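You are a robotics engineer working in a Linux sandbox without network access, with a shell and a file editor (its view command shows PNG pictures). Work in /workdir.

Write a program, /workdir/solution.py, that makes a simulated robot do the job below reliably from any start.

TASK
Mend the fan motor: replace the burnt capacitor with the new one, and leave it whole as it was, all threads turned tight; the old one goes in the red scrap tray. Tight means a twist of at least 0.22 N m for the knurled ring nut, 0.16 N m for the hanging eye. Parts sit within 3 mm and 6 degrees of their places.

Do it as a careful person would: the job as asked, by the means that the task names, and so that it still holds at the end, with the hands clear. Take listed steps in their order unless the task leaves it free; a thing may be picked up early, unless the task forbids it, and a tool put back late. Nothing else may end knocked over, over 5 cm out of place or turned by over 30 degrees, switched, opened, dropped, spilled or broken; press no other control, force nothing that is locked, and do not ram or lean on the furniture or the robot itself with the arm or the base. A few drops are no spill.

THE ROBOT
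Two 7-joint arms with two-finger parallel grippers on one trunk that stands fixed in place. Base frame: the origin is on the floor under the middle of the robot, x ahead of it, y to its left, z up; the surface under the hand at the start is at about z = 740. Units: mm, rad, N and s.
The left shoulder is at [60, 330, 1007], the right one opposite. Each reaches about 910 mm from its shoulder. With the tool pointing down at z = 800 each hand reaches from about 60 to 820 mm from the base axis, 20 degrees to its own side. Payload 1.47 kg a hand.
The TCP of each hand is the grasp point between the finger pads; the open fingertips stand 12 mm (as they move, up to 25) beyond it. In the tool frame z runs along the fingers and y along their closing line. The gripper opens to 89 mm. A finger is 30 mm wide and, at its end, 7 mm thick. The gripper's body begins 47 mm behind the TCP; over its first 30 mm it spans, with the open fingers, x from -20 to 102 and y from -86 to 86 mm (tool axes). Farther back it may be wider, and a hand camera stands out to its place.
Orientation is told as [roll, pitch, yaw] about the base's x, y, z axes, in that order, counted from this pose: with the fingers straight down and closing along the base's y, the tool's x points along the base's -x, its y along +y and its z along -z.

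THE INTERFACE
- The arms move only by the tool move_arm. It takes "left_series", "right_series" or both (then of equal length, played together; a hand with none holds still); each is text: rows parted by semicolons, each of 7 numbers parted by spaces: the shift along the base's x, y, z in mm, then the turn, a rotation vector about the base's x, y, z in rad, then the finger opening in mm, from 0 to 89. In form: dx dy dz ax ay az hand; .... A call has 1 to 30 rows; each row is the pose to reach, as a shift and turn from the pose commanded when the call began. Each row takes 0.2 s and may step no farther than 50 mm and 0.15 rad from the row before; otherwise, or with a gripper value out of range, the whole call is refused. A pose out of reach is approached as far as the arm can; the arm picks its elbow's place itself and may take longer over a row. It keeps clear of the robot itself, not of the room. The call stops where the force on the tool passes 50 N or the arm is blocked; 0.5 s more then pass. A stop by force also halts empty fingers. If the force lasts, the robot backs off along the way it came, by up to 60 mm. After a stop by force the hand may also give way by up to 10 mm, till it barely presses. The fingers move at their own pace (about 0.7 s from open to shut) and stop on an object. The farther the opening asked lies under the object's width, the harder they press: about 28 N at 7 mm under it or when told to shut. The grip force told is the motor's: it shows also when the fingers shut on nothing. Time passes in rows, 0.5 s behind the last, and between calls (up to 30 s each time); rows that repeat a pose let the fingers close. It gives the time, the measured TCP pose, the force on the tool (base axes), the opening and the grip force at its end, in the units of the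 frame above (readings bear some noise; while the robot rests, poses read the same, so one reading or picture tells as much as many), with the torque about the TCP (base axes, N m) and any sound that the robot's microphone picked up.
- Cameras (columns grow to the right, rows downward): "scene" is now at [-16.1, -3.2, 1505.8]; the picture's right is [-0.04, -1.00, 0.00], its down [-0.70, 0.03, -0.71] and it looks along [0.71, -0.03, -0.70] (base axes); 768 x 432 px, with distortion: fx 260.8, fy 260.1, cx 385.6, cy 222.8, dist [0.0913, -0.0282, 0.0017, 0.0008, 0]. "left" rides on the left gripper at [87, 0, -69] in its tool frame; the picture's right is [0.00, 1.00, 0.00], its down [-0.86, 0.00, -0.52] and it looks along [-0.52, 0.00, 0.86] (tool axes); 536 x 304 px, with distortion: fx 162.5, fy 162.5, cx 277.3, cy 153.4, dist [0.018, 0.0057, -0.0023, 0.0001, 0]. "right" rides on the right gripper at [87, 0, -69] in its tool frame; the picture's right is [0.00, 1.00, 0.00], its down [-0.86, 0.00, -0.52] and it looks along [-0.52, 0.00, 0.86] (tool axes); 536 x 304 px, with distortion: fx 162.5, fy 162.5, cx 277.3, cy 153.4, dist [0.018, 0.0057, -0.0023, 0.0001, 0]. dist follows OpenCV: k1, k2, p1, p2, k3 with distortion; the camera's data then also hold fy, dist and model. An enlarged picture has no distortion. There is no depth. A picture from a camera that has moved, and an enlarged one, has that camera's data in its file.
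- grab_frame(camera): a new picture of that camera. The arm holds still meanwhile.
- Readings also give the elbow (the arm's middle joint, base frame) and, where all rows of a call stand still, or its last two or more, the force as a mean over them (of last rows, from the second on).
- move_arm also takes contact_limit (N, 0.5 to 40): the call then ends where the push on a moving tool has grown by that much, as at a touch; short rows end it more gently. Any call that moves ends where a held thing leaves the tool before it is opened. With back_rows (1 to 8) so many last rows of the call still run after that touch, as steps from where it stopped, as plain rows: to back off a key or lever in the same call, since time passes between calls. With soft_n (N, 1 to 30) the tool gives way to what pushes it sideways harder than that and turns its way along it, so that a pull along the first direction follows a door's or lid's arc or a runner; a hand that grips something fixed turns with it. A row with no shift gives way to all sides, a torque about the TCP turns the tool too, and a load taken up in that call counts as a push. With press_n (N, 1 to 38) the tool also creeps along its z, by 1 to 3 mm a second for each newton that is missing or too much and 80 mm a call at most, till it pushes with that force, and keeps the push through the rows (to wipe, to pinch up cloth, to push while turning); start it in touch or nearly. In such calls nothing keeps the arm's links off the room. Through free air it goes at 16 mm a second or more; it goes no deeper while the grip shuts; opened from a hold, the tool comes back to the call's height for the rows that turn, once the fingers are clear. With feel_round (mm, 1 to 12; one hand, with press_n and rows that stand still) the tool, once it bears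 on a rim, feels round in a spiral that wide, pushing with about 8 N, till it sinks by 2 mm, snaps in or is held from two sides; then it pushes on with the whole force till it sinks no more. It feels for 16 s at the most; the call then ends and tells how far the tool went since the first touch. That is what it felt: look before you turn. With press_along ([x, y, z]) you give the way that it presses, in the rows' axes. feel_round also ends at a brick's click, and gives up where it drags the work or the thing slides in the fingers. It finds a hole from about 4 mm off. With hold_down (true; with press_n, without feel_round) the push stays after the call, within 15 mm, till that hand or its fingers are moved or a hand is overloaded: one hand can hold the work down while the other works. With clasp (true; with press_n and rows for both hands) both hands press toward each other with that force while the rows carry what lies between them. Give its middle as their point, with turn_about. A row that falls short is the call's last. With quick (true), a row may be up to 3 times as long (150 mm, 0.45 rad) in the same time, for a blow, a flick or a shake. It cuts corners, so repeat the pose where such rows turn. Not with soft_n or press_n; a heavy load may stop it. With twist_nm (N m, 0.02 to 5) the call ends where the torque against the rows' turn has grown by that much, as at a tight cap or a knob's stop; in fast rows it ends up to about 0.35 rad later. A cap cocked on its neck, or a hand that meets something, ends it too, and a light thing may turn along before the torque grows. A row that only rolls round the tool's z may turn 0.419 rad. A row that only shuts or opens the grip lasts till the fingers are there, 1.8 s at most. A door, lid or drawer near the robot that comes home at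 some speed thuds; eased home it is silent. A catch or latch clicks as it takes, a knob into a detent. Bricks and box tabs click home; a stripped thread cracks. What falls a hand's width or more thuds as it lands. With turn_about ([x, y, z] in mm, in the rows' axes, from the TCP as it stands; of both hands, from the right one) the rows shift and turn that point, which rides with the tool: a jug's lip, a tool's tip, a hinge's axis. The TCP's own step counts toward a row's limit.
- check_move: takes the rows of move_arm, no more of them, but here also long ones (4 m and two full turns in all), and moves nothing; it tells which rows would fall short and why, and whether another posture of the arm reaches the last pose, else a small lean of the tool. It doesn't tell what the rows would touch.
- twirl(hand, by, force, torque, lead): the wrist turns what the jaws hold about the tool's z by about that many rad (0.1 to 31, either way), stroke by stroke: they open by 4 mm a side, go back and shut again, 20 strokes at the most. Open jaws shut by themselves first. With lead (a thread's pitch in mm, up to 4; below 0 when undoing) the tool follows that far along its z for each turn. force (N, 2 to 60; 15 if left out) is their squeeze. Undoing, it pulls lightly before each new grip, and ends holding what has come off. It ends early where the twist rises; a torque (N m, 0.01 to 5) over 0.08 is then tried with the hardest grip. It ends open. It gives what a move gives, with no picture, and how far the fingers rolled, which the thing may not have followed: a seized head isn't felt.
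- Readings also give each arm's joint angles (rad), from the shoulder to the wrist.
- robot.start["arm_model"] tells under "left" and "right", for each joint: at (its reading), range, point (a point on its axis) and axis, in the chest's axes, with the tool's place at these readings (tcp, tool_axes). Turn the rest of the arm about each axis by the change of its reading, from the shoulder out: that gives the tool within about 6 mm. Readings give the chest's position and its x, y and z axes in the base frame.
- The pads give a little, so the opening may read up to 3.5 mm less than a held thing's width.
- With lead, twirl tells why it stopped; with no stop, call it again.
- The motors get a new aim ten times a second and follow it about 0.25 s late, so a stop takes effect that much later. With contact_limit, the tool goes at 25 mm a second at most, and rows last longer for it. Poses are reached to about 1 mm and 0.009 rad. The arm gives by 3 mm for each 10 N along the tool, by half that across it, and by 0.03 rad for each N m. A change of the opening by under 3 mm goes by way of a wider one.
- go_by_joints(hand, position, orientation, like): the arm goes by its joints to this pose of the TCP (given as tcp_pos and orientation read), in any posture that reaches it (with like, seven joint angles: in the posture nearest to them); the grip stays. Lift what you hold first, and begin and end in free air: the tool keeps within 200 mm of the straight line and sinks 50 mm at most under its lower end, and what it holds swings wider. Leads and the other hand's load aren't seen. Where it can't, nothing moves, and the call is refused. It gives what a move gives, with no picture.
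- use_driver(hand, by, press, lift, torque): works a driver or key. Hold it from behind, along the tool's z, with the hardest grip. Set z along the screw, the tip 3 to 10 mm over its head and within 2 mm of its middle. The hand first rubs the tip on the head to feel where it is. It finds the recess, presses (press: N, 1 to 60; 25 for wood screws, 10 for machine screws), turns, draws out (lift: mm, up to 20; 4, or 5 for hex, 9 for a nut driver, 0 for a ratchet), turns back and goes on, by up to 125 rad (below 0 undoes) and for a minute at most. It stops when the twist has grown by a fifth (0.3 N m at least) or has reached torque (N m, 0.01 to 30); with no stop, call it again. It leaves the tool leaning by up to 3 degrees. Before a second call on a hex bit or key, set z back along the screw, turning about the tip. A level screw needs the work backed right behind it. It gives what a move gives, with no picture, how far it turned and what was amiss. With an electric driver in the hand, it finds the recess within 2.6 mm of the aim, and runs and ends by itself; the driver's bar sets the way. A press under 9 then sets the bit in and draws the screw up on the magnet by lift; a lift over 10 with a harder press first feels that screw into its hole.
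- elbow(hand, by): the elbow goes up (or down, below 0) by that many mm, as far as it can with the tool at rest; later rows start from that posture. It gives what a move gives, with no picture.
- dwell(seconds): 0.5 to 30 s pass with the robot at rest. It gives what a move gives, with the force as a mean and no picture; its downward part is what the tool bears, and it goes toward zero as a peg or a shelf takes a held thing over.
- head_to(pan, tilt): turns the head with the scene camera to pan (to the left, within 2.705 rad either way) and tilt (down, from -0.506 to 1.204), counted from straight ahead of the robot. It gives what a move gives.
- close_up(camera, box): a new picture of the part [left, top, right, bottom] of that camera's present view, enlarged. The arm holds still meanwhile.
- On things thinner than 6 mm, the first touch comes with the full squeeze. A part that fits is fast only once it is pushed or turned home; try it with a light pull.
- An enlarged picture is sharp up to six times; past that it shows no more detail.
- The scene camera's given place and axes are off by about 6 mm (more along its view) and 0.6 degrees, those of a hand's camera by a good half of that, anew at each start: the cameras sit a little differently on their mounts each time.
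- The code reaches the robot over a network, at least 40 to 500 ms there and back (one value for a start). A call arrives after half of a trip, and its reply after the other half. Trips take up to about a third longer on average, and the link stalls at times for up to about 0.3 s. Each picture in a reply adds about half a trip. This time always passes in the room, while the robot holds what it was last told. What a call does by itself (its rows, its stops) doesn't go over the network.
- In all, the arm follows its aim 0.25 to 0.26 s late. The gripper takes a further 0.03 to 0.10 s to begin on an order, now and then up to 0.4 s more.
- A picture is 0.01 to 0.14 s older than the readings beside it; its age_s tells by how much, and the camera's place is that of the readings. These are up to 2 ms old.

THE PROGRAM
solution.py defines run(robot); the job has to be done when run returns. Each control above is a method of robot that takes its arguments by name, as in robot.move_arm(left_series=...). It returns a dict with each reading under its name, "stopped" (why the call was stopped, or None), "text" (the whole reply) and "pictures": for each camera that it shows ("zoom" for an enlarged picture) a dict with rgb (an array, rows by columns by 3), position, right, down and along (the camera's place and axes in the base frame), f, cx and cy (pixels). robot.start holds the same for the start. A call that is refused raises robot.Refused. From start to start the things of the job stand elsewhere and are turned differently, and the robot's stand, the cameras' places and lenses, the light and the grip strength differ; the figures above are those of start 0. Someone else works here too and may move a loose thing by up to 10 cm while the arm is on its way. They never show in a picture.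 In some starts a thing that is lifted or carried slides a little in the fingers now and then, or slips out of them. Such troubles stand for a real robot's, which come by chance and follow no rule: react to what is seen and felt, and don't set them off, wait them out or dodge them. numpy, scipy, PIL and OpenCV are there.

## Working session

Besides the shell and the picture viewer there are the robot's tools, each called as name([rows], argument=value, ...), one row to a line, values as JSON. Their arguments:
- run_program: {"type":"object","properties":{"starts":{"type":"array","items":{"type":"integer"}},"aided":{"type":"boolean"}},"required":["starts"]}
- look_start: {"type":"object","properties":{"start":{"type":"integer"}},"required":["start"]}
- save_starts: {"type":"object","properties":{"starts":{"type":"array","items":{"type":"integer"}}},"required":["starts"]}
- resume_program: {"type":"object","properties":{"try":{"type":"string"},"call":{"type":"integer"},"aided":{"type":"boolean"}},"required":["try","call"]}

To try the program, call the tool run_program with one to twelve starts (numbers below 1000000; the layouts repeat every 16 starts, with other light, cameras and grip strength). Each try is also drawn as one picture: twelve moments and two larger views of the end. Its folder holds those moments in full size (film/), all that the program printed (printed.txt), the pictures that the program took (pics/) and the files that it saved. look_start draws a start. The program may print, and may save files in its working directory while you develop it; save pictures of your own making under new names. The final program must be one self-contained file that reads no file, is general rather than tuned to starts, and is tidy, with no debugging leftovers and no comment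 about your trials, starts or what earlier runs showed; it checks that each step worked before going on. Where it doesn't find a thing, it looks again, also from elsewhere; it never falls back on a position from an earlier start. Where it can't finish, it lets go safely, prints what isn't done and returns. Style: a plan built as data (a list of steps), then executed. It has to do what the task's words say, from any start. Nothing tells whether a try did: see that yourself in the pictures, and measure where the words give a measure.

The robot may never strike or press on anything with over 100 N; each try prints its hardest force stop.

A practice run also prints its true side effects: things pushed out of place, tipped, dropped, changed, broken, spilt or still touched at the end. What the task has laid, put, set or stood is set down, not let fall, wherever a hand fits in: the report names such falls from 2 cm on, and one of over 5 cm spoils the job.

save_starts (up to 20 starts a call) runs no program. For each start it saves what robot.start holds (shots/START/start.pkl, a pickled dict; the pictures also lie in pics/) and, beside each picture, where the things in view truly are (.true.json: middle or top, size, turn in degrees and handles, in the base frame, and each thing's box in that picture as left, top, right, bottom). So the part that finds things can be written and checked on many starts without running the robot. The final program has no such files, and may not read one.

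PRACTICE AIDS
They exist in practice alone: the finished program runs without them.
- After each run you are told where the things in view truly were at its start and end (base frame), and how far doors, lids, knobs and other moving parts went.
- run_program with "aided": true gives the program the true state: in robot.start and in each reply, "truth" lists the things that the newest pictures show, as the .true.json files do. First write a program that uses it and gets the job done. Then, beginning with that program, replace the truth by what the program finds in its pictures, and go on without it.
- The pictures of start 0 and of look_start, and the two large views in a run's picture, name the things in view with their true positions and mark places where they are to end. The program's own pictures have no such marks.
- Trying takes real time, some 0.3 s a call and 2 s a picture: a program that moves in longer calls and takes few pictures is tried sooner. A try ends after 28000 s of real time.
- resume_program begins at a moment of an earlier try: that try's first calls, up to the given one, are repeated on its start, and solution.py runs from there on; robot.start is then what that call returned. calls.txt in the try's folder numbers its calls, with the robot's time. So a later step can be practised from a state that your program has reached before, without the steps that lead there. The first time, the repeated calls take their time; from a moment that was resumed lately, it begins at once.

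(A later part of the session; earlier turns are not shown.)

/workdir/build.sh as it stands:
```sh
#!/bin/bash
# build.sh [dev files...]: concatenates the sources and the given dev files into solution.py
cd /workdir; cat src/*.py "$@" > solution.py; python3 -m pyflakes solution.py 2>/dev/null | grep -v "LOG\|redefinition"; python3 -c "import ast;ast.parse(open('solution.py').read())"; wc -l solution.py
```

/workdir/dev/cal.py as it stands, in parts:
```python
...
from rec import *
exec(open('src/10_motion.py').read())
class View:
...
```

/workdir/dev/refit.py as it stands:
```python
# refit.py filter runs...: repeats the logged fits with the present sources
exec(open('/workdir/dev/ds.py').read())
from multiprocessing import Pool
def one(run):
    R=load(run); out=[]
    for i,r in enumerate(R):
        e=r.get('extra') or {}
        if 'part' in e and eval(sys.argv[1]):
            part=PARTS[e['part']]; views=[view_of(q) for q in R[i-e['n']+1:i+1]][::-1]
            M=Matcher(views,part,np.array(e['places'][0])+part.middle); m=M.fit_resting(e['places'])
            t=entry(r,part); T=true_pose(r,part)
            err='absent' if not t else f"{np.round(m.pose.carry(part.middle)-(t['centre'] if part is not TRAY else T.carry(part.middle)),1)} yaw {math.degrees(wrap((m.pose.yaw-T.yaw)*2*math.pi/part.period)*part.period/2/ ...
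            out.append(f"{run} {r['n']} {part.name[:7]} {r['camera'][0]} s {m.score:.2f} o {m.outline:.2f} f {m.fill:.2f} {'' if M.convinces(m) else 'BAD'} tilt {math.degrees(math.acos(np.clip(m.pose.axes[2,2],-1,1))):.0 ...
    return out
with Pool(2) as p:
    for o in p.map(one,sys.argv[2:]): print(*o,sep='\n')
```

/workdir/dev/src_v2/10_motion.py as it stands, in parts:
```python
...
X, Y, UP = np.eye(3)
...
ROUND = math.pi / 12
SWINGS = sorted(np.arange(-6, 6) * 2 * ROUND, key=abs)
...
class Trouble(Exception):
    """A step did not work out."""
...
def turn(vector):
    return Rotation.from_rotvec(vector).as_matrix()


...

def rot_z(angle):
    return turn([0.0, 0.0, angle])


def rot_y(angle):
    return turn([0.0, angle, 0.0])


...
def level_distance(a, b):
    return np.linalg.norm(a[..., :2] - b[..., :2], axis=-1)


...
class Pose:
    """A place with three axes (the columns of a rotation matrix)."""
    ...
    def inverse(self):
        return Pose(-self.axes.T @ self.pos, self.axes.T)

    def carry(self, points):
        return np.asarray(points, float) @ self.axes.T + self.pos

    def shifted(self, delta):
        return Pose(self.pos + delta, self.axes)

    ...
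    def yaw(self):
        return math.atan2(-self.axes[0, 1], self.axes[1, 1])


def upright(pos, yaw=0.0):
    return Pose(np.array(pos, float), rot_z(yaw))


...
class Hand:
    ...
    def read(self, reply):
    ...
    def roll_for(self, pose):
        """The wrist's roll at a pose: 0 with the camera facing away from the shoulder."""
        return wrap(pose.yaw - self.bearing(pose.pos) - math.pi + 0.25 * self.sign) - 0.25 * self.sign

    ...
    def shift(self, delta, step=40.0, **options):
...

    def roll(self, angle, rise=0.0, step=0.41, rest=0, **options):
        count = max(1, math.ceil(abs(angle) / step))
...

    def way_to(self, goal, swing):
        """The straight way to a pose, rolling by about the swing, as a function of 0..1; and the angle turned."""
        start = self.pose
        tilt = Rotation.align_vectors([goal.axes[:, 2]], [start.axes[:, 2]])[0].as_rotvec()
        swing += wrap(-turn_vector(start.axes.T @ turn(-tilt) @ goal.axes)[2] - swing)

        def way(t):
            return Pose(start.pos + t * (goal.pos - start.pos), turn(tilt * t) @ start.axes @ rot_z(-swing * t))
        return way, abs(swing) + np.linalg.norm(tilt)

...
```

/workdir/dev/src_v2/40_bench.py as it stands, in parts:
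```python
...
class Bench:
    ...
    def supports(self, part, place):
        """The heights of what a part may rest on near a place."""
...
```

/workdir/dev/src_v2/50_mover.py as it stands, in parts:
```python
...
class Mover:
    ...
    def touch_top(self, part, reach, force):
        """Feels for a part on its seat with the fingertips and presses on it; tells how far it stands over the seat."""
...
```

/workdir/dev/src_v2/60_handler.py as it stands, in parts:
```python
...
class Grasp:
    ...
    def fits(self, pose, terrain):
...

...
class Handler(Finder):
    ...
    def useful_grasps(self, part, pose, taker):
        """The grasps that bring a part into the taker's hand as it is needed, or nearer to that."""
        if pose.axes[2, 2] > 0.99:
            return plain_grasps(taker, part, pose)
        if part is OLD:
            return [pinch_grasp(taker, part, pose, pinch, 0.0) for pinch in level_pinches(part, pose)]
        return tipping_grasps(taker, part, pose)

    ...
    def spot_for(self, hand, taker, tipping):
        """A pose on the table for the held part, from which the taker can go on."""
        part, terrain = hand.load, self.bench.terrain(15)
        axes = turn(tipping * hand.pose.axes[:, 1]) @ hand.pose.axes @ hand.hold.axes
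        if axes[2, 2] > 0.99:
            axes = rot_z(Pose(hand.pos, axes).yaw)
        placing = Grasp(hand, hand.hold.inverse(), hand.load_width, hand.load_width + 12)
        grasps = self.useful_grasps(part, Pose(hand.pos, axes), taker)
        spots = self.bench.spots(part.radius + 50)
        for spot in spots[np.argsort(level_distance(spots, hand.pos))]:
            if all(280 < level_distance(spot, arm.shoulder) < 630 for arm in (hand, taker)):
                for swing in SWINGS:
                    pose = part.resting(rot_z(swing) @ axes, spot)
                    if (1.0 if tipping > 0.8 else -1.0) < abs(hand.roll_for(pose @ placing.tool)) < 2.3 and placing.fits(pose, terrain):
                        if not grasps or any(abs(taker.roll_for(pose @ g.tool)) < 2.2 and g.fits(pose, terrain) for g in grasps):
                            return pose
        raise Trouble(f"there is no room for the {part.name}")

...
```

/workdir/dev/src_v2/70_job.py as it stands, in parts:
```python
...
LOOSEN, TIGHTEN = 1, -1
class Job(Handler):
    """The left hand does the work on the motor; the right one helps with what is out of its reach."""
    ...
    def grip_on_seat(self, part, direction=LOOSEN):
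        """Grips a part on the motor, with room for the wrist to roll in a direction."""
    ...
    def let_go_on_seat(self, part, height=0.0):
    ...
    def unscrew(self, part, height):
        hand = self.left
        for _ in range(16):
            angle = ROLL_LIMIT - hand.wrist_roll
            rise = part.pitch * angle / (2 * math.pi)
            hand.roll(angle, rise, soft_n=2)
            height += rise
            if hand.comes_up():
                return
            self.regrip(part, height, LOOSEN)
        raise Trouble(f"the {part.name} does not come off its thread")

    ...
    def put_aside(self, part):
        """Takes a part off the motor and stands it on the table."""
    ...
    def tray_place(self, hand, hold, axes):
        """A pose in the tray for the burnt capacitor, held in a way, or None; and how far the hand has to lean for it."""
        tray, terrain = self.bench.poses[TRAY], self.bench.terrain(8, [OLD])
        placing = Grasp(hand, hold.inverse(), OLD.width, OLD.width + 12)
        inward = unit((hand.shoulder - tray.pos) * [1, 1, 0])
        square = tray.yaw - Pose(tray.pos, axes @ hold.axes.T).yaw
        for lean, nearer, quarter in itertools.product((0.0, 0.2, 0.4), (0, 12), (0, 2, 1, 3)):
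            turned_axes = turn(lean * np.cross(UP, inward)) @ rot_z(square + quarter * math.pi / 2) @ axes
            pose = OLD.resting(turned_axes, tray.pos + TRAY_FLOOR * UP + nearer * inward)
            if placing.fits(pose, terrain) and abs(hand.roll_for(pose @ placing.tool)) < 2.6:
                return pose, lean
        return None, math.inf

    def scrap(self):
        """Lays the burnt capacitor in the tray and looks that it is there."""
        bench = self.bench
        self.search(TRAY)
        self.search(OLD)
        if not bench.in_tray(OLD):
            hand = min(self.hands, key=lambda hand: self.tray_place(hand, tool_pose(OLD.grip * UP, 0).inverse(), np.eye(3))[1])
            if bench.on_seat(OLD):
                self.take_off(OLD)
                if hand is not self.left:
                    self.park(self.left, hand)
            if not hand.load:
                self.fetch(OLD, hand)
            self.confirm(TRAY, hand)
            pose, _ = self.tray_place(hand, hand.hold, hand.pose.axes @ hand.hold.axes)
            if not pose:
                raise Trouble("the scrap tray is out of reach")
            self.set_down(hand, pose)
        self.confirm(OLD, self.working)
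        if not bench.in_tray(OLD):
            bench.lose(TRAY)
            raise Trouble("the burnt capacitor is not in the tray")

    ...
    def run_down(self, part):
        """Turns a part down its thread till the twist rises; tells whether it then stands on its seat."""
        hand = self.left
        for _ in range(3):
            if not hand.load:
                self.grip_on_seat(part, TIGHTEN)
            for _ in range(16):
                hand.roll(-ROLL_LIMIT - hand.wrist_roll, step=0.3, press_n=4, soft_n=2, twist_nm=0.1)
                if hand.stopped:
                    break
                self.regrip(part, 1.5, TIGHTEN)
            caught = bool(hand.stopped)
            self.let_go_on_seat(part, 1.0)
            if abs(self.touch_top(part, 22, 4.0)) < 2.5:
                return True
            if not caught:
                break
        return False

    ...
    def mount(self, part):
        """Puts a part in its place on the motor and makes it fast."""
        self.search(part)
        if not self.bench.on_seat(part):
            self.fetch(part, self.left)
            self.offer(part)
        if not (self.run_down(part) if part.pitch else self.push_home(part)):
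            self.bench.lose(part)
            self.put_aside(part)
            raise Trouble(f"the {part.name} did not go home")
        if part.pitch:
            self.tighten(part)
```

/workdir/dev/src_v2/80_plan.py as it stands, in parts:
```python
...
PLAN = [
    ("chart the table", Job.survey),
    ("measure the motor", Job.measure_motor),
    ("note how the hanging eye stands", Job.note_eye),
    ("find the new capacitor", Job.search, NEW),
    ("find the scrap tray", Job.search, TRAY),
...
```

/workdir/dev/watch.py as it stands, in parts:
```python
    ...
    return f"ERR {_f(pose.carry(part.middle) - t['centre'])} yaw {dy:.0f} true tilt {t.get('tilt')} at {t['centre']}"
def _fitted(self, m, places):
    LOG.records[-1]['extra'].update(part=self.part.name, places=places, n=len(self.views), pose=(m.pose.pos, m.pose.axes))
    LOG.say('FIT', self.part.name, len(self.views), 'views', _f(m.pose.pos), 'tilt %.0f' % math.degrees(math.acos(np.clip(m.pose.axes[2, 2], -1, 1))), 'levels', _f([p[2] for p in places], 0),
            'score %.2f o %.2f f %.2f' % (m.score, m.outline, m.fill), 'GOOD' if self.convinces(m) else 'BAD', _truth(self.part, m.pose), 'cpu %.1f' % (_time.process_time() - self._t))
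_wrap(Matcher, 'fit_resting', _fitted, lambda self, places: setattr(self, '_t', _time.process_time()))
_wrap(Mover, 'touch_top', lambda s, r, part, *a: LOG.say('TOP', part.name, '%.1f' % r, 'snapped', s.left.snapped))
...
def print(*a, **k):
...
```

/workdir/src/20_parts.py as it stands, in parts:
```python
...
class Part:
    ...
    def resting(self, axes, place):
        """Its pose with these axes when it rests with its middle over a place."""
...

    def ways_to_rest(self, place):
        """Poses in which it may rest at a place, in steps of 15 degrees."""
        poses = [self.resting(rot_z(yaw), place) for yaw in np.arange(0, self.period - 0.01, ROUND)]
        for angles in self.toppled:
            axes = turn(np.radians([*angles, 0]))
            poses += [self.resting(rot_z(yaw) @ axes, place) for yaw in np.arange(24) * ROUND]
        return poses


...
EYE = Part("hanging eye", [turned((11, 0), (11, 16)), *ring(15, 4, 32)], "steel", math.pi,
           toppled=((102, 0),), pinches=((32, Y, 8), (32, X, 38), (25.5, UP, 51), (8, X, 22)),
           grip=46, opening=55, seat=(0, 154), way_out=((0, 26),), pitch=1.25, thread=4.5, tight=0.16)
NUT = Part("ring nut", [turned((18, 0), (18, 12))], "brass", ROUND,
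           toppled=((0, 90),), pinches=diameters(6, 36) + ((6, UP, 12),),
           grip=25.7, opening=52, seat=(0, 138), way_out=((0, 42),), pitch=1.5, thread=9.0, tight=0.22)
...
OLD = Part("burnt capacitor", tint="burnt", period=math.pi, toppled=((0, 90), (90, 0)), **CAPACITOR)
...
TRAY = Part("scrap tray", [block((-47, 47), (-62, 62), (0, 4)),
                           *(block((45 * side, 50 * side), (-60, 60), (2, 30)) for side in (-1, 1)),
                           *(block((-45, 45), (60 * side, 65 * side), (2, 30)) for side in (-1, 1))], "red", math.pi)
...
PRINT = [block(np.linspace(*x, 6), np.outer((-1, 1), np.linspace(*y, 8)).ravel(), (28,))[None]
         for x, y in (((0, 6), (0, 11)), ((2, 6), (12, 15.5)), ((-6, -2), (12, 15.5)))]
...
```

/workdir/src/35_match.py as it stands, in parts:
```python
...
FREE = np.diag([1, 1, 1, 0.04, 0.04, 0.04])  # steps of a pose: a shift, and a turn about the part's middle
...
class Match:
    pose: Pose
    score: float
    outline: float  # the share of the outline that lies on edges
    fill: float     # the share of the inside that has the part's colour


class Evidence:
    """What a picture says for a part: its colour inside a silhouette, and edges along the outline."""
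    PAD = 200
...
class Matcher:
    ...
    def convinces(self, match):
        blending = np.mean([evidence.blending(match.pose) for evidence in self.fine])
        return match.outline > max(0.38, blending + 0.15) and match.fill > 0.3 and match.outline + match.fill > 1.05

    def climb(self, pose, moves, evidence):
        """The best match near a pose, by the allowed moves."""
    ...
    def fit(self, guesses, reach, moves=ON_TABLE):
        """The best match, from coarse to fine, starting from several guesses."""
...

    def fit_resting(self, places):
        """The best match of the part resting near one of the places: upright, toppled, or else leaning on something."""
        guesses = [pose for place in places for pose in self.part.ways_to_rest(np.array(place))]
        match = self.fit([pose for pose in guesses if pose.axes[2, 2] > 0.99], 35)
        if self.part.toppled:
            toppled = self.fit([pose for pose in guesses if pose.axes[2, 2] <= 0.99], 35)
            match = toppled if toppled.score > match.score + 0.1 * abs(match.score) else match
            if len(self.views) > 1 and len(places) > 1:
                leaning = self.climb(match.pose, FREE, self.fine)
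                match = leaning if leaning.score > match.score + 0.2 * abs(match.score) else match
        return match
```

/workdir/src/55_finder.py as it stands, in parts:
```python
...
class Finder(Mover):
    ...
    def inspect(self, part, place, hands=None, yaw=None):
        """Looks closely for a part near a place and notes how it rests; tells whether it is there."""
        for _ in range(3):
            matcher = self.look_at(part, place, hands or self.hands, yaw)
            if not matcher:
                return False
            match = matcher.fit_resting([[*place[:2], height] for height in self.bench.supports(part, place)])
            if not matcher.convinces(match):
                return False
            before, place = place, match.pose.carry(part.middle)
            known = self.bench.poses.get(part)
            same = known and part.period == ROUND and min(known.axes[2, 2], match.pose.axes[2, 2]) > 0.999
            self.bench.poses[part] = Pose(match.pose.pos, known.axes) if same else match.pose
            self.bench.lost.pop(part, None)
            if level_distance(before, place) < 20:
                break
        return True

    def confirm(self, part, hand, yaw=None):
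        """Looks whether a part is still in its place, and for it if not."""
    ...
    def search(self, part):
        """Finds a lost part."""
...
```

```bash
cd /workdir && python3 - <<'EOF'
def edit(p,*pairs):
    s=open(p).read()
    for a,b in pairs:
        assert s.count(a)==1,(p,a,s.count(a))
        s=s.replace(a,b)
    open(p,'w').write(s)
edit('src/35_match.py',("blending + 0.15)","blending + 0.2)"),
('''    def fit_resting(self, places):
        """The best match of the part resting near one of the places: upright, toppled, or else leaning on something."""
        guesses = [pose for place in places for pose in self.part.ways_to_rest(np.array(place))]
        match = self.fit([pose for pose in guesses if pose.axes[2, 2] > 0.99], 35)
        if self.part.toppled:
            toppled = self.fit([pose for pose in guesses if pose.axes[2, 2] <= 0.99], 35)
            match = toppled if toppled.score > match.score + 0.1 * abs(match.score) else match
            if len(self.views) > 1 and len(places) > 1:
                leaning = self.climb(match.pose, FREE, self.fine)
                match = leaning if leaning.score > match.score + 0.2 * abs(match.score) else match
        return match
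''','''    def fit_resting(self, places, known):
        """The best match of the part resting near one of the places: upright, toppled, or else leaning on something.

        A single picture tells poorly on which side a part lies, so the side that is known then holds.
        """
        guesses = [pose for place in places for pose in self.part.ways_to_rest(np.array(place))]
        if known and len(self.views) == 1:
            guesses = [pose for pose in guesses if abs(pose.axes[2] @ known.axes[2]) > 0.9] or guesses
        groups = [pose for pose in guesses if pose.stands], [pose for pose in guesses if not pose.stands]
        matches = [self.fit(group, 35) for group in groups if group]
        match = matches[-1] if matches[-1].beats(matches[0], 0.1) else matches[0]
        if self.part.toppled and len(self.views) > 1 and len(places) > 1:
            leaning = self.climb(match.pose, FREE, self.fine)
            return leaning if leaning.beats(match, 0.2) else match
        return match
'''),
('''    fill: float     # the share of the inside that has the part's colour
''','''    fill: float     # the share of the inside that has the part's colour

    def beats(self, other, margin):
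        return self.score > other.score + margin * abs(other.score)
'''))
edit('src/10_motion.py',('''        return math.atan2(-self.axes[0, 1], self.axes[1, 1])
''','''        return math.atan2(-self.axes[0, 1], self.axes[1, 1])

    @property
    def stands(self):
        return self.axes[2, 2] > 0.99
'''),
('''def rot_z(angle):''','''def turn_between(start, end):
    """The shortest turn from one direction to another."""
    return Rotation.align_vectors([end], [start])[0].as_rotvec()


def rot_z(angle):'''),
("tilt = Rotation.align_vectors([goal.axes[:, 2]], [start.axes[:, 2]])[0].as_rotvec()","tilt = turn_between(start.axes[:, 2], goal.axes[:, 2])"))
edit('src/20_parts.py',('''    def ways_to_rest(self, place):''','''    def nearest_alike(self, pose, known):
        """Of the poses that look the same as a pose, the one most like a known pose."""
        if not known or self.period != ROUND:
            return pose
        axis = pose.axes[:, 2]
        if self is NUT and axis @ known.axes[:, 2] < 0:
            axis = -axis
        axes = turn(turn_between(known.axes[:, 2], axis)) @ known.axes
        return Pose(pose.carry(self.middle) - axes @ self.middle, axes)

    def ways_to_rest(self, place):'''))
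edit('src/55_finder.py',('''            match = matcher.fit_resting([[*place[:2], height] for height in self.bench.supports(part, place)])
''','''            known = self.bench.poses.get(part)
            match = matcher.fit_resting([[*place[:2], height] for height in self.bench.supports(part, place)], known)
'''),
('''            known = self.bench.poses.get(part)
            same = known and part.period == ROUND and min(known.axes[2, 2], match.pose.axes[2, 2]) > 0.999
            self.bench.poses[part] = Pose(match.pose.pos, known.axes) if same else match.pose
''','''            self.bench.poses[part] = part.nearest_alike(match.pose, known)
'''))
edit('src/60_handler.py',("        if pose.axes[2, 2] > 0.99:\n            return plain","        if pose.stands:\n            return plain"),
('''        placing = Grasp(hand, hand.hold.inverse(), hand.load_width, hand.load_width + 12)
        grasps = self.useful_grasps(part, Pose(hand.pos, axes), taker)
        spots = self.bench.spots(part.radius + 50)
        for spot in spots[np.argsort(level_distance(spots, hand.pos))]:
            if all(280 < level_distance(spot, arm.shoulder) < 630 for arm in (hand, taker)):
                for swing in SWINGS:
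                    pose = part.resting(rot_z(swing) @ axes, spot)
                    if (1.0 if tipping > 0.8 else -1.0) < abs(hand.roll_for(pose @ placing.tool)) < 2.3 and placing.fits(pose, terrain):
                        if not grasps or any(abs(taker.roll_for(pose @ g.tool)) < 2.2 and g.fits(pose, terrain) for g in grasps):
                            return pose
        raise''','''        placing = Grasp(hand, hand.hold.inverse(), hand.load_width, hand.load_width + 12)
        least_roll = 1.0 if tipping > 0.8 else 0.0
        for room, grasps in ((50, self.useful_grasps(part, Pose(hand.pos, axes), taker)), (20, [])):
            spots = [spot for spot in self.bench.spots(part.radius + room)
                     if all(280 < level_distance(spot, arm.shoulder) < 630 for arm in (hand, taker))]
            for spot, swing in itertools.product(sorted(spots, key=lambda spot: level_distance(spot, hand.pos)), SWINGS):
                pose = part.resting(rot_z(swing) @ axes, spot)
                if least_roll <= abs(hand.roll_for(pose @ placing.tool)) < 2.3 and placing.fits(pose.shifted(5 * UP), terrain):
                    if not grasps or any(abs(taker.roll_for(pose @ g.tool)) < 2.2 and g.fits(pose, terrain) for g in grasps):
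                        return pose
        raise'''))
edit('src/70_job.py',("if placing.fits(pose, terrain) and abs","if placing.fits(pose.shifted(2 * UP), terrain) and abs"),
('''        self.confirm(OLD, self.working)
''','''        self.confirm(TRAY, self.working)
        self.confirm(OLD, self.working)
'''),
('''            for _ in range(16):
                hand.roll(-ROLL''','''            for _ in range(12):
                hand.roll(-ROLL'''),
('''            caught = bool(hand.stopped)
            self.let_go_on_seat(part, 1.0)
            if abs(self.touch_top(part, 22, 4.0)) < 2.5:
                return True
            if not caught:
                break
        return False''','''            caught = bool(hand.stopped)
            self.let_go_on_seat(part, 1.0)
            if not caught:
                break
            if abs(self.touch_top(part, 22, 4.0)) < 2.5:
                return True
        return False'''),
('''            self.put_aside(part)
            raise Trouble(f"the {part.name} did not go home")''','''            self.put_aside(part)
            if part is NUT:  # it looks the same from both ends, but takes the thread from one only
                self.bench.poses[part] = self.bench.poses[part] @ Pose(part.height * UP, rot_y(math.pi))
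            raise Trouble(f"the {part.name} did not go home")'''))
edit('dev/watch.py',("def _fitted(self, m, places):","def _fitted(self, m, places, known):"),("lambda self, places: setattr","lambda self, places, known: setattr"))
s=open('dev/refit.py').read().replace("M.fit_resting(e['places'])","M.fit_resting(e['places'],None)"); open('dev/refit.py','w').write(s)
EOF
cat > dev/flip.py <<'EOF'

# dev only: stands the nut on its head before it is screwed on, and measures the undoing twist at the end
def _flip(job):
    job.bench.poses[NUT] = job.bench.poses[NUT] @ Pose(NUT.height * UP, rot_y(math.pi))
def _undo(job, part):
    hand = job.left
    job.grip_on_seat(part, LOOSEN)
    twists = []
    for _ in range(24):
        hand.roll(0.02, rest=3); twists.append(hand.twist)
    print('UNDO', part.name, twists)
    job.let_go_on_seat(part); hand.shift(25 * UP, step=10)
Job._flip, Job._undo = _flip, _undo
if FLIP: PLAN.insert(len(PLAN) - 3, ("flip", Job._flip))
PLAN[-1:-1] = [("undo", Job._undo, EYE), ("undo", Job._undo, NUT)]
EOF
echo "FLIP = True" > /tmp/flag.py; ./build.sh dev/watch.py /tmp/flag.py dev/flip.py dev/log.py
```

```text
1669 solution.py
```

run_program(starts=[58,19], aided=true)

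```text
start 58: the program ran to its end; ended at 1142 s after 555 calls; force stops 0; side effects: none; picture: runs/024_start58/film.png
truly, at the start (base frame, mm): canopy middle [700.0, 300.0, 840.0], turned -90.0 degrees; new capacitor middle [583.0, 229.0, 754.0], turned -73.0 degrees; knurled ring nut middle [700.0, 300.0, 884.0], turned -90.0 degrees; hanging eye middle [700.0, 300.0, 920.0], turned -90.0 degrees; fan scrap tray top [569.0, 72.0, 744.0], turned 140.0 degrees
truly, at the end (base frame, mm): canopy middle [700.0, 299.0, 840.0], turned -85.0 degrees; new capacitor middle [669.0, 300.0, 820.0], turned -91.0 degrees; knurled ring nut middle [700.0, 300.0, 884.0], turned -179.0 degrees; hanging eye middle [700.0, 300.0, 921.0], turned 117.0 degrees; burnt capacitor middle [571.0, 72.0, 758.0], turned -40.0 degrees; fan scrap tray top [569.0, 72.0, 744.0], turned 140.0 degrees
[323] Trouble: the ring nut slipped out of the fingers.
[519] UNDO hanging eye [-0.21, -0.27, -0.27, -0.28, -0.28, -0.26, -0.25, -0.27, -0.24, -0.23, -0.22, -0.14, -0.17, -0.2, -0.2, -0.12, -0.1, -0.13, -0.12, -0.11, -0.08, -0.07, -0.06, -0.06]
[551] UNDO ring nut [-0.01, -0.13, -0.2, -0.17, -0.18, -0.26, -0.4, -0.22, -0.21, -0.03, -0.3, -0.26, -0.27, -0.25, -0.18, -0.15, -0.21, -0.11, -0.13, -0.06, -0.05, -0.09, -0.04, 0.0]
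[555] The fan motor is mended.

start 19: the program ran to its end; ended at 1313 s after 739 calls; force stops 0; side effects: none; picture: runs/024_start19/film.png
truly, at the start (base frame, mm): canopy middle [700.0, 100.0, 840.0], turned -90.0 degrees; new capacitor middle [590.0, -130.0, 754.0], turned -142.0 degrees; knurled ring nut middle [700.0, 100.0, 884.0], turned -90.0 degrees; hanging eye middle [700.0, 100.0, 920.0], turned -90.0 degrees; fan scrap tray top [730.0, -260.0, 744.0], turned -90.0 degrees
truly, at the end (base frame, mm): canopy middle [701.0, 99.0, 840.0], turned -104.0 degrees; new capacitor middle [669.0, 100.0, 820.0], turned -90.0 degrees; knurled ring nut middle [700.0, 100.0, 884.0], turned -156.0 degrees; hanging eye middle [700.0, 100.0, 921.0], turned 123.0 degrees; burnt capacitor middle [748.0, -262.0, 758.0], turned -89.0 degrees; fan scrap tray top [730.0, -260.0, 744.0], turned -90.0 degrees
[308] Trouble: the fingers missed the canopy.
[482] Trouble: the ring nut did not go home.
[703] UNDO hanging eye [-0.24, -0.22, -0.26, -0.22, -0.25, -0.23, -0.2, -0.14, -0.15, -0.18, -0.12, -0.11, -0.11, -0.06, -0.09, -0.06, -0.06, -0.04, -0.06, -0.02, 0.0, -0.01, -0.04, -0.01]
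[735] UNDO ring nut [0.0, 0.16, -0.14, -0.18, -0.2, -0.32, -0.16, -0.18, -0.2, -0.12, -0.23, -0.18, -0.11, -0.04, -0.07, -0.14, -0.01, -0.13, 0.08, 0.02, -0.05, 0.03, 0.03, 0.01]
[739] The fan motor is mended.
```

```bash
cd /workdir && cat > dev/digest.py <<'EOF'
# digest.py runs...: troubles, drops and doubtful fits
import sys,re
for run in sys.argv[1:]:
    print('==',run.split('/')[-1]); n=0; last=None; rep=0
    for l in open(run+'/log.txt'):
        m=re.match(r'(\d+) ',l)
        if m: n=int(m.group(1))
        l=l.strip(); out=None
        if 'passed its limit' in l or 'blocked' in l: out='FORCE '+l[:60]
        if l.startswith('# PRINT') and 'slipped' not in l: out=l[8:110]
        if l.startswith('# PRINT') and 'slipped' in l and not (last or '').startswith('INJECT'): out='NATURAL '+l[8:110]
        if l.startswith(('# INJECT','# CRASH')): out=l[2:60]
        if l.startswith('# FIT'):
            e=re.search(r'ERR \[([^\]]*)\] yaw (-?\d+)(?: true tilt (\d+))?',l); tilt=int(re.search(r' tilt (\d+)',l).group(1)); good='GOOD' in l
            err=max(abs(float(v)) for v in e.group(1).split(',')) if e else 99
            wrong=e and e.group(3) and abs(int(e.group(3))-tilt)>15 and not ('burnt' in l and abs(int(e.group(3))-tilt)==180) or e and 'new cap' in l and abs(int(e.group(2)))>20
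            if good and (err>(4 if '2 views' in l else 8) or wrong) or not good and err<10: out=re.sub(r'levels \[[^\]]*\] | cpu.*','',l[2:]).replace(', ',',')[:170]
        if out:
            if out!=last: print('  ',n,out)
            last=out
EOF
./build.sh dev/watch.py dev/inject.py dev/log.py
```

```text
1679 solution.py
```

run_program(starts=[26,29,30,34,35,41,46,50,51,54,55,57], aided=true)

```text
start 26: the program ran to its end; ended at 734 s after 394 calls; force stops 0; side effects: burnt capacitor was dropped, not set down; picture: runs/025_start26/film.png
truly, at the start (base frame, mm): canopy middle [700.0, 300.0, 840.0], turned -90.0 degrees; new capacitor middle [583.0, 229.0, 754.0], turned -73.0 degrees; knurled ring nut middle [700.0, 300.0, 884.0], turned -90.0 degrees; hanging eye middle [700.0, 300.0, 920.0], turned -90.0 degrees; fan scrap tray top [569.0, 72.0, 744.0], turned 140.0 degrees; red scrap tray middle [569.0, 72.0, 755.0], turned 140.0 degrees
truly, at the end (base frame, mm): canopy middle [552.0, 575.0, 781.0], turned 116.0 degrees; new capacitor middle [669.0, 300.0, 820.0], turned -91.0 degrees; retaining clip middle [669.0, 300.0, 822.0], turned 90.0 degrees; knurled ring nut middle [540.0, 382.0, 746.0], turned 91.0 degrees; hanging eye middle [500.0, 295.0, 766.0], turned -57.0 degrees; burnt capacitor middle [590.0, 83.0, 758.0], turned -29.0 degrees; fan scrap tray top [569.0, 72.0, 744.0], turned 140.0 degrees
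[158] Trouble: the ring nut slipped out of the fingers.
[180] Trouble: the canopy slipped out of the fingers.
[207] Trouble: the clip slipped out of the fingers.
[225] Trouble: the burnt capacitor slipped out of the fingers.
[315] Trouble: the fingers met something at the canopy.
[332] Trouble: the fingers met something at the canopy.
[344] Trouble: the fingers met something at the canopy.
[356] Trouble: the fingers met something at the canopy.
[368] Trouble: the fingers met something at the canopy.
[380] Trouble: the fingers met something at the canopy.
[392] Trouble: the fingers met something at the canopy.
[394] Not done: put on the canopy; screw on the ring nut and tighten it; screw on the hanging eye and tighten it.

start 29: the program ran to its end; ended at 1744 s after 903 calls; force stops 0; side effects: none; picture: runs/025_start29/film.png
truly, at the start (base frame, mm): canopy middle [650.0, 100.0, 840.0], turned -90.0 degrees; new capacitor middle [486.0, -32.0, 754.0], turned -58.0 degrees; knurled ring nut middle [650.0, 100.0, 884.0], turned -90.0 degrees; hanging eye middle [650.0, 100.0, 920.0], turned -90.0 degrees; fan scrap tray top [680.0, -260.0, 744.0], turned -90.0 degrees
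truly, at the end (base frame, mm): canopy middle [651.0, 100.0, 840.0], turned -72.0 degrees; new capacitor middle [619.0, 100.0, 820.0], turned -90.0 degrees; knurled ring nut middle [650.0, 100.0, 884.0], turned 119.0 degrees; hanging eye middle [650.0, 100.0, 920.0], turned 93.0 degrees; burnt capacitor middle [693.0, -262.0, 753.0], turned 90.0 degrees; fan scrap tray top [680.0, -260.0, 744.0], turned -90.0 degrees
[150] Trouble: the ring nut slipped out of the fingers.
[208] Trouble: the canopy slipped out of the fingers.
[251] Trouble: the burnt capacitor slipped out of the fingers.
[294] Trouble: the new capacitor slipped out of the fingers.
[422] Trouble: the fingers cannot get at the new capacitor.
[533] Trouble: the new capacitor did not go home.
[575] Trouble: the new capacitor did not go home.
[640] Trouble: the clip slipped out of the fingers.
[664] Trouble: the clip slipped out of the fingers.
[903] The fan motor is mended.

start 30: the program ran to its end; ended at 1018 s after 576 calls; force stops 0; side effects: none; picture: runs/025_start30/film.png
truly, at the start (base frame, mm): canopy middle [650.0, 200.0, 840.0], turned -90.0 degrees; new capacitor middle [749.0, 51.0, 754.0], turned -28.0 degrees; knurled ring nut middle [650.0, 200.0, 884.0], turned -90.0 degrees; hanging eye middle [650.0, 200.0, 920.0], turned -90.0 degrees; fan scrap tray top [680.0, -160.0, 744.0], turned -90.0 degrees
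truly, at the end (base frame, mm): canopy middle [651.0, 200.0, 840.0], turned -85.0 degrees; new capacitor middle [619.0, 200.0, 820.0], turned -90.0 degrees; knurled ring nut middle [650.0, 200.0, 884.0], turned 95.0 degrees; hanging eye middle [650.0, 200.0, 920.0], turned 96.0 degrees; burnt capacitor middle [681.0, -160.0, 758.0], turned -90.0 degrees; fan scrap tray top [680.0, -160.0, 744.0], turned -90.0 degrees
[93] Trouble: the hanging eye slipped out of the fingers.
[179] Trouble: the canopy slipped out of the fingers.
[234] Trouble: the burnt capacitor slipped out of the fingers.
[277] Trouble: the new capacitor slipped out of the fingers.
[389] Trouble: the ring nut slipped out of the fingers.
[576] The fan motor is mended.

start 34: the program ran to its end; ended at 1023 s after 517 calls; force stops 0; side effects: none; picture: runs/025_start34/film.png
truly, at the start (base frame, mm): canopy middle [600.0, 50.0, 840.0], turned -90.0 degrees; new capacitor middle [685.0, -113.0, 754.0], turned -58.0 degrees; knurled ring nut middle [600.0, 50.0, 884.0], turned -90.0 degrees; hanging eye middle [600.0, 50.0, 920.0], turned -90.0 degrees; fan scrap tray top [501.0, -200.0, 744.0], turned 177.0 degrees
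truly, at the end (base frame, mm): canopy middle [601.0, 50.0, 840.0], turned -67.0 degrees; new capacitor middle [569.0, 50.0, 820.0], turned -90.0 degrees; knurled ring nut middle [600.0, 50.0, 884.0], turned -141.0 degrees; hanging eye middle [600.0, 50.0, 920.0], turned 90.0 degrees; burnt capacitor middle [502.0, -198.0, 758.0], turned -1.0 degrees; fan scrap tray top [501.0, -200.0, 744.0], turned 177.0 degrees
[87] Trouble: the hanging eye slipped out of the fingers.
[151] Trouble: the ring nut slipped out of the fingers.
[176] Trouble: the canopy slipped out of the fingers.
[199] Trouble: the clip slipped out of the fingers.
[517] The fan motor is mended.

start 35: the program ran to its end; ended at 1279 s after 620 calls; force stops 0; side effects: none; picture: runs/025_start35/film.png
truly, at the start (base frame, mm): canopy middle [700.0, 100.0, 840.0], turned -90.0 degrees; new capacitor middle [590.0, -130.0, 754.0], turned -142.0 degrees; knurled ring nut middle [700.0, 100.0, 884.0], turned -90.0 degrees; hanging eye middle [700.0, 100.0, 920.0], turned -90.0 degrees; fan scrap tray top [730.0, -260.0, 744.0], turned -90.0 degrees
truly, at the end (base frame, mm): canopy middle [701.0, 99.0, 840.0], turned -110.0 degrees; new capacitor middle [669.0, 100.0, 820.0], turned -90.0 degrees; knurled ring nut middle [700.0, 100.0, 884.0], turned 91.0 degrees; hanging eye middle [700.0, 100.0, 920.0], turned 92.0 degrees; burnt capacitor middle [732.0, -258.0, 753.0], turned 89.0 degrees; fan scrap tray top [730.0, -260.0, 744.0], turned -90.0 degrees
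[153] Trouble: the ring nut slipped out of the fingers.
[179] Trouble: the canopy slipped out of the fingers.
[231] Trouble: the burnt capacitor slipped out of the fingers.
[303] Trouble: the new capacitor slipped out of the fingers.
[620] The fan motor is mended.

start 41: the program ran to its end; ended at 1228 s after 623 calls; force stops 0; side effects: none; picture: runs/025_start41/film.png
truly, at the start (base frame, mm): canopy middle [650.0, 200.0, 840.0], turned -90.0 degrees; new capacitor middle [703.0, -18.0, 754.0], turned -9.0 degrees; knurled ring nut middle [650.0, 200.0, 884.0], turned -90.0 degrees; hanging eye middle [650.0, 200.0, 920.0], turned -90.0 degrees; fan scrap tray top [680.0, -160.0, 744.0], turned -90.0 degrees
truly, at the end (base frame, mm): canopy middle [650.0, 199.0, 840.0], turned -116.0 degrees; new capacitor middle [619.0, 200.0, 820.0], turned -90.0 degrees; knurled ring nut middle [650.0, 200.0, 884.0], turned -165.0 degrees; hanging eye middle [650.0, 200.0, 920.0], turned 94.0 degrees; burnt capacitor middle [689.0, -162.0, 758.0], turned -89.0 degrees; fan scrap tray top [680.0, -160.0, 744.0], turned -90.0 degrees
[87] Trouble: the hanging eye slipped out of the fingers.
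[183] Trouble: the clip slipped out of the fingers.
[208] Trouble: the burnt capacitor slipped out of the fingers.
[263] Trouble: the new capacitor slipped out of the fingers.
[378] Trouble: the canopy slipped out of the fingers.
[623] The fan motor is mended.

start 46: the program ran to its end; ended at 851 s after 385 calls; force stops 1, the hardest at 51 N; side effects: fan canopy on the floor; picture: runs/025_start46/film.png
truly, at the start (base frame, mm): canopy middle [650.0, 200.0, 840.0], turned -90.0 degrees; new capacitor middle [749.0, 51.0, 754.0], turned -28.0 degrees; knurled ring nut middle [650.0, 200.0, 884.0], turned -90.0 degrees; hanging eye middle [650.0, 200.0, 920.0], turned -90.0 degrees; fan scrap tray top [680.0, -160.0, 744.0], turned -90.0 degrees
truly, at the end (base frame, mm): canopy middle [363.0, 12.0, 41.0], turned -112.0 degrees; new capacitor middle [749.0, 51.0, 754.0], turned -28.0 degrees; retaining clip middle [619.0, 200.0, 822.0], turned -90.0 degrees; knurled ring nut middle [583.0, -109.0, 746.0], turned 48.0 degrees; hanging eye middle [453.0, 199.0, 766.0], turned -67.0 degrees; burnt capacitor middle [619.0, 200.0, 820.0], turned -90.0 degrees; fan scrap tray top [697.0, -186.0, 744.0], turned -86.0 degrees
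[141] Trouble: the ring nut slipped out of the fingers.
[160] Trouble: the canopy slipped out of the fingers.
[162] Trouble: the left hand did not get to its goal.
[180] Trouble: the canopy slipped out of the fingers.
[228] Trouble: the canopy is nowhere to be seen.
[280] Trouble: the canopy is nowhere to be seen.
[332] Trouble: the canopy is nowhere to be seen.
[384] Trouble: the canopy is nowhere to be seen.
[385] Not done: lift off the canopy; find the socket; pull off the clip; lay the burnt capacitor in the scrap tray; plug in the new capacitor; push on the clip; put on the canopy; screw on the ring nut and tighten it; screw on the hanging eye and tighten it.

start 50: the program ran to its end; ended at 1446 s after 610 calls; force stops 0; side effects: none; picture: runs/025_start50/film.png
truly, at the start (base frame, mm): canopy middle [600.0, 50.0, 840.0], turned -90.0 degrees; new capacitor middle [685.0, -113.0, 754.0], turned -58.0 degrees; knurled ring nut middle [600.0, 50.0, 884.0], turned -90.0 degrees; hanging eye middle [600.0, 50.0, 920.0], turned -90.0 degrees; fan scrap tray top [501.0, -200.0, 744.0], turned 177.0 degrees; red scrap tray middle [501.0, -200.0, 755.0], turned 177.0 degrees
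truly, at the end (base frame, mm): canopy middle [585.0, 78.0, 870.0], turned -117.0 degrees; new capacitor middle [685.0, -113.0, 754.0], turned -58.0 degrees; knurled ring nut middle [643.0, 213.0, 746.0], turned 108.0 degrees; hanging eye middle [404.0, 54.0, 766.0], turned -115.0 degrees; fan scrap tray top [501.0, -200.0, 744.0], turned 177.0 degrees
[153] Trouble: the ring nut slipped out of the fingers.
[184] Trouble: the canopy slipped out of the fingers.
[251] Trouble: the canopy is nowhere to be seen.
[325] Trouble: the canopy is nowhere to be seen.
[397] Trouble: the canopy is nowhere to be seen.
[468] Trouble: the canopy is nowhere to be seen.
[533] Trouble: the canopy is nowhere to be seen.
[609] Trouble: the canopy is nowhere to be seen.
[610] Not done: lift off the canopy; find the socket; pull off the clip; lay the burnt capacitor in the scrap tray; plug in the new capacitor; push on the clip; put on the canopy; screw on the ring nut and tighten it; screw on the hanging eye and tighten it.

start 51: the program ran to its end; ended at 1061 s after 570 calls; force stops 0; side effects: none; picture: runs/025_start51/film.png
truly, at the start (base frame, mm): canopy middle [700.0, 100.0, 840.0], turned -90.0 degrees; new capacitor middle [590.0, -130.0, 754.0], turned -142.0 degrees; knurled ring nut middle [700.0, 100.0, 884.0], turned -90.0 degrees; hanging eye middle [700.0, 100.0, 920.0], turned -90.0 degrees; fan scrap tray top [730.0, -260.0, 744.0], turned -90.0 degrees
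truly, at the end (base frame, mm): canopy middle [700.0, 99.0, 840.0], turned -132.0 degrees; new capacitor middle [669.0, 100.0, 820.0], turned -90.0 degrees; knurled ring nut middle [700.0, 100.0, 884.0], turned 166.0 degrees; hanging eye middle [700.0, 100.0, 920.0], turned 93.0 degrees; burnt capacitor middle [740.0, -261.0, 758.0], turned -91.0 degrees; fan scrap tray top [730.0, -260.0, 744.0], turned -90.0 degrees
[89] Trouble: the hanging eye slipped out of the fingers.
[168] Trouble: the ring nut slipped out of the fingers.
[266] Trouble: the new capacitor slipped out of the fingers.
[335] Trouble: the canopy slipped out of the fingers.
[570] The fan motor is mended.

start 54: the program ran to its end; ended at 1503 s after 647 calls; force stops 0; side effects: none; picture: runs/025_start54/film.png
truly, at the start (base frame, mm): canopy middle [650.0, 250.0, 840.0], turned -90.0 degrees; new capacitor middle [451.0, 196.0, 754.0], turned -114.0 degrees; knurled ring nut middle [650.0, 250.0, 884.0], turned -90.0 degrees; hanging eye middle [650.0, 250.0, 920.0], turned -90.0 degrees; fan scrap tray top [654.0, 11.0, 744.0], turned -126.0 degrees; red scrap tray middle [654.0, 11.0, 755.0], turned -126.0 degrees
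truly, at the end (base frame, mm): canopy middle [616.0, 250.0, 871.0], turned -88.0 degrees; new capacitor middle [451.0, 196.0, 754.0], turned -114.0 degrees; knurled ring nut middle [506.0, 386.0, 746.0], turned 66.0 degrees; hanging eye middle [379.0, 351.0, 749.0], turned -119.0 degrees; fan scrap tray top [654.0, 11.0, 744.0], turned -126.0 degrees
[90] Trouble: the hanging eye slipped out of the fingers.
[155] Trouble: the ring nut slipped out of the fingers.
[179] Trouble: the canopy slipped out of the fingers.
[252] Trouble: the canopy is nowhere to be seen.
[338] Trouble: the canopy is nowhere to be seen.
[417] Trouble: the canopy is nowhere to be seen.
[494] Trouble: the canopy is nowhere to be seen.
[577] Trouble: the canopy is nowhere to be seen.
[646] Trouble: the left hand did not get to its goal.
[647] Not done: lift off the canopy; find the socket; pull off the clip; lay the burnt capacitor in the scrap tray; plug in the new capacitor; push on the clip; put on the canopy; screw on the ring nut and tighten it; screw on the hanging eye and tighten it.

start 55: the program ran to its end; ended at 1638 s after 641 calls; force stops 0; side effects: none; picture: runs/025_start55/film.png
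truly, at the start (base frame, mm): canopy middle [600.0, 200.0, 840.0], turned -90.0 degrees; new capacitor middle [390.0, 156.0, 754.0], turned -159.0 degrees; knurled ring nut middle [600.0, 200.0, 884.0], turned -90.0 degrees; hanging eye middle [600.0, 200.0, 920.0], turned -90.0 degrees; fan scrap tray top [630.0, -160.0, 744.0], turned -90.0 degrees
truly, at the end (base frame, mm): canopy middle [566.0, 204.0, 871.0], turned -92.0 degrees; new capacitor middle [390.0, 156.0, 754.0], turned -159.0 degrees; knurled ring nut middle [548.0, 393.0, 746.0], turned 123.0 degrees; hanging eye middle [351.0, 312.0, 749.0], turned 115.0 degrees; fan scrap tray top [630.0, -160.0, 744.0], turned -90.0 degrees
[95] Trouble: the hanging eye slipped out of the fingers.
[177] Trouble: the canopy slipped out of the fingers.
[256] Trouble: the canopy is nowhere to be seen.
[334] Trouble: the canopy is nowhere to be seen.
[414] Trouble: the canopy is nowhere to be seen.
[488] Trouble: the canopy is nowhere to be seen.
[566] Trouble: the canopy is nowhere to be seen.
[640] Trouble: the canopy is nowhere to be seen.
[641] Not done: lift off the canopy; find the socket; pull off the clip; lay the burnt capacitor in the scrap tray; plug in the new capacitor; push on the clip; put on the canopy; screw on the ring nut and tighten it; screw on the hanging eye and tighten it.

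start 57: the program ran to its end; ended at 1458 s after 656 calls; force stops 0; side effects: none; picture: runs/025_start57/film.png
truly, at the start (base frame, mm): canopy middle [650.0, 200.0, 840.0], turned -90.0 degrees; new capacitor middle [703.0, -18.0, 754.0], turned -9.0 degrees; knurled ring nut middle [650.0, 200.0, 884.0], turned -90.0 degrees; hanging eye middle [650.0, 200.0, 920.0], turned -90.0 degrees; fan scrap tray top [680.0, -160.0, 744.0], turned -90.0 degrees
truly, at the end (base frame, mm): canopy middle [651.0, 200.0, 840.0], turned -73.0 degrees; knurled ring nut middle [650.0, 200.0, 884.0], turned 177.0 degrees; hanging eye middle [650.0, 200.0, 920.0], turned 94.0 degrees; burnt capacitor middle [682.0, -157.0, 753.0], turned 90.0 degrees; fan scrap tray top [681.0, -160.0, 744.0], turned -90.0 degrees
[172] Trouble: the canopy slipped out of the fingers.
[174] Trouble: the left hand did not get to its goal.
[214] Trouble: the clip slipped out of the fingers.
[246] Trouble: the burnt capacitor slipped out of the fingers.
[323] Trouble: the new capacitor slipped out of the fingers.
[342] Trouble: the new capacitor slipped out of the fingers.
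[424] Trouble: the canopy slipped out of the fingers.
[656] The fan motor is mended.
```

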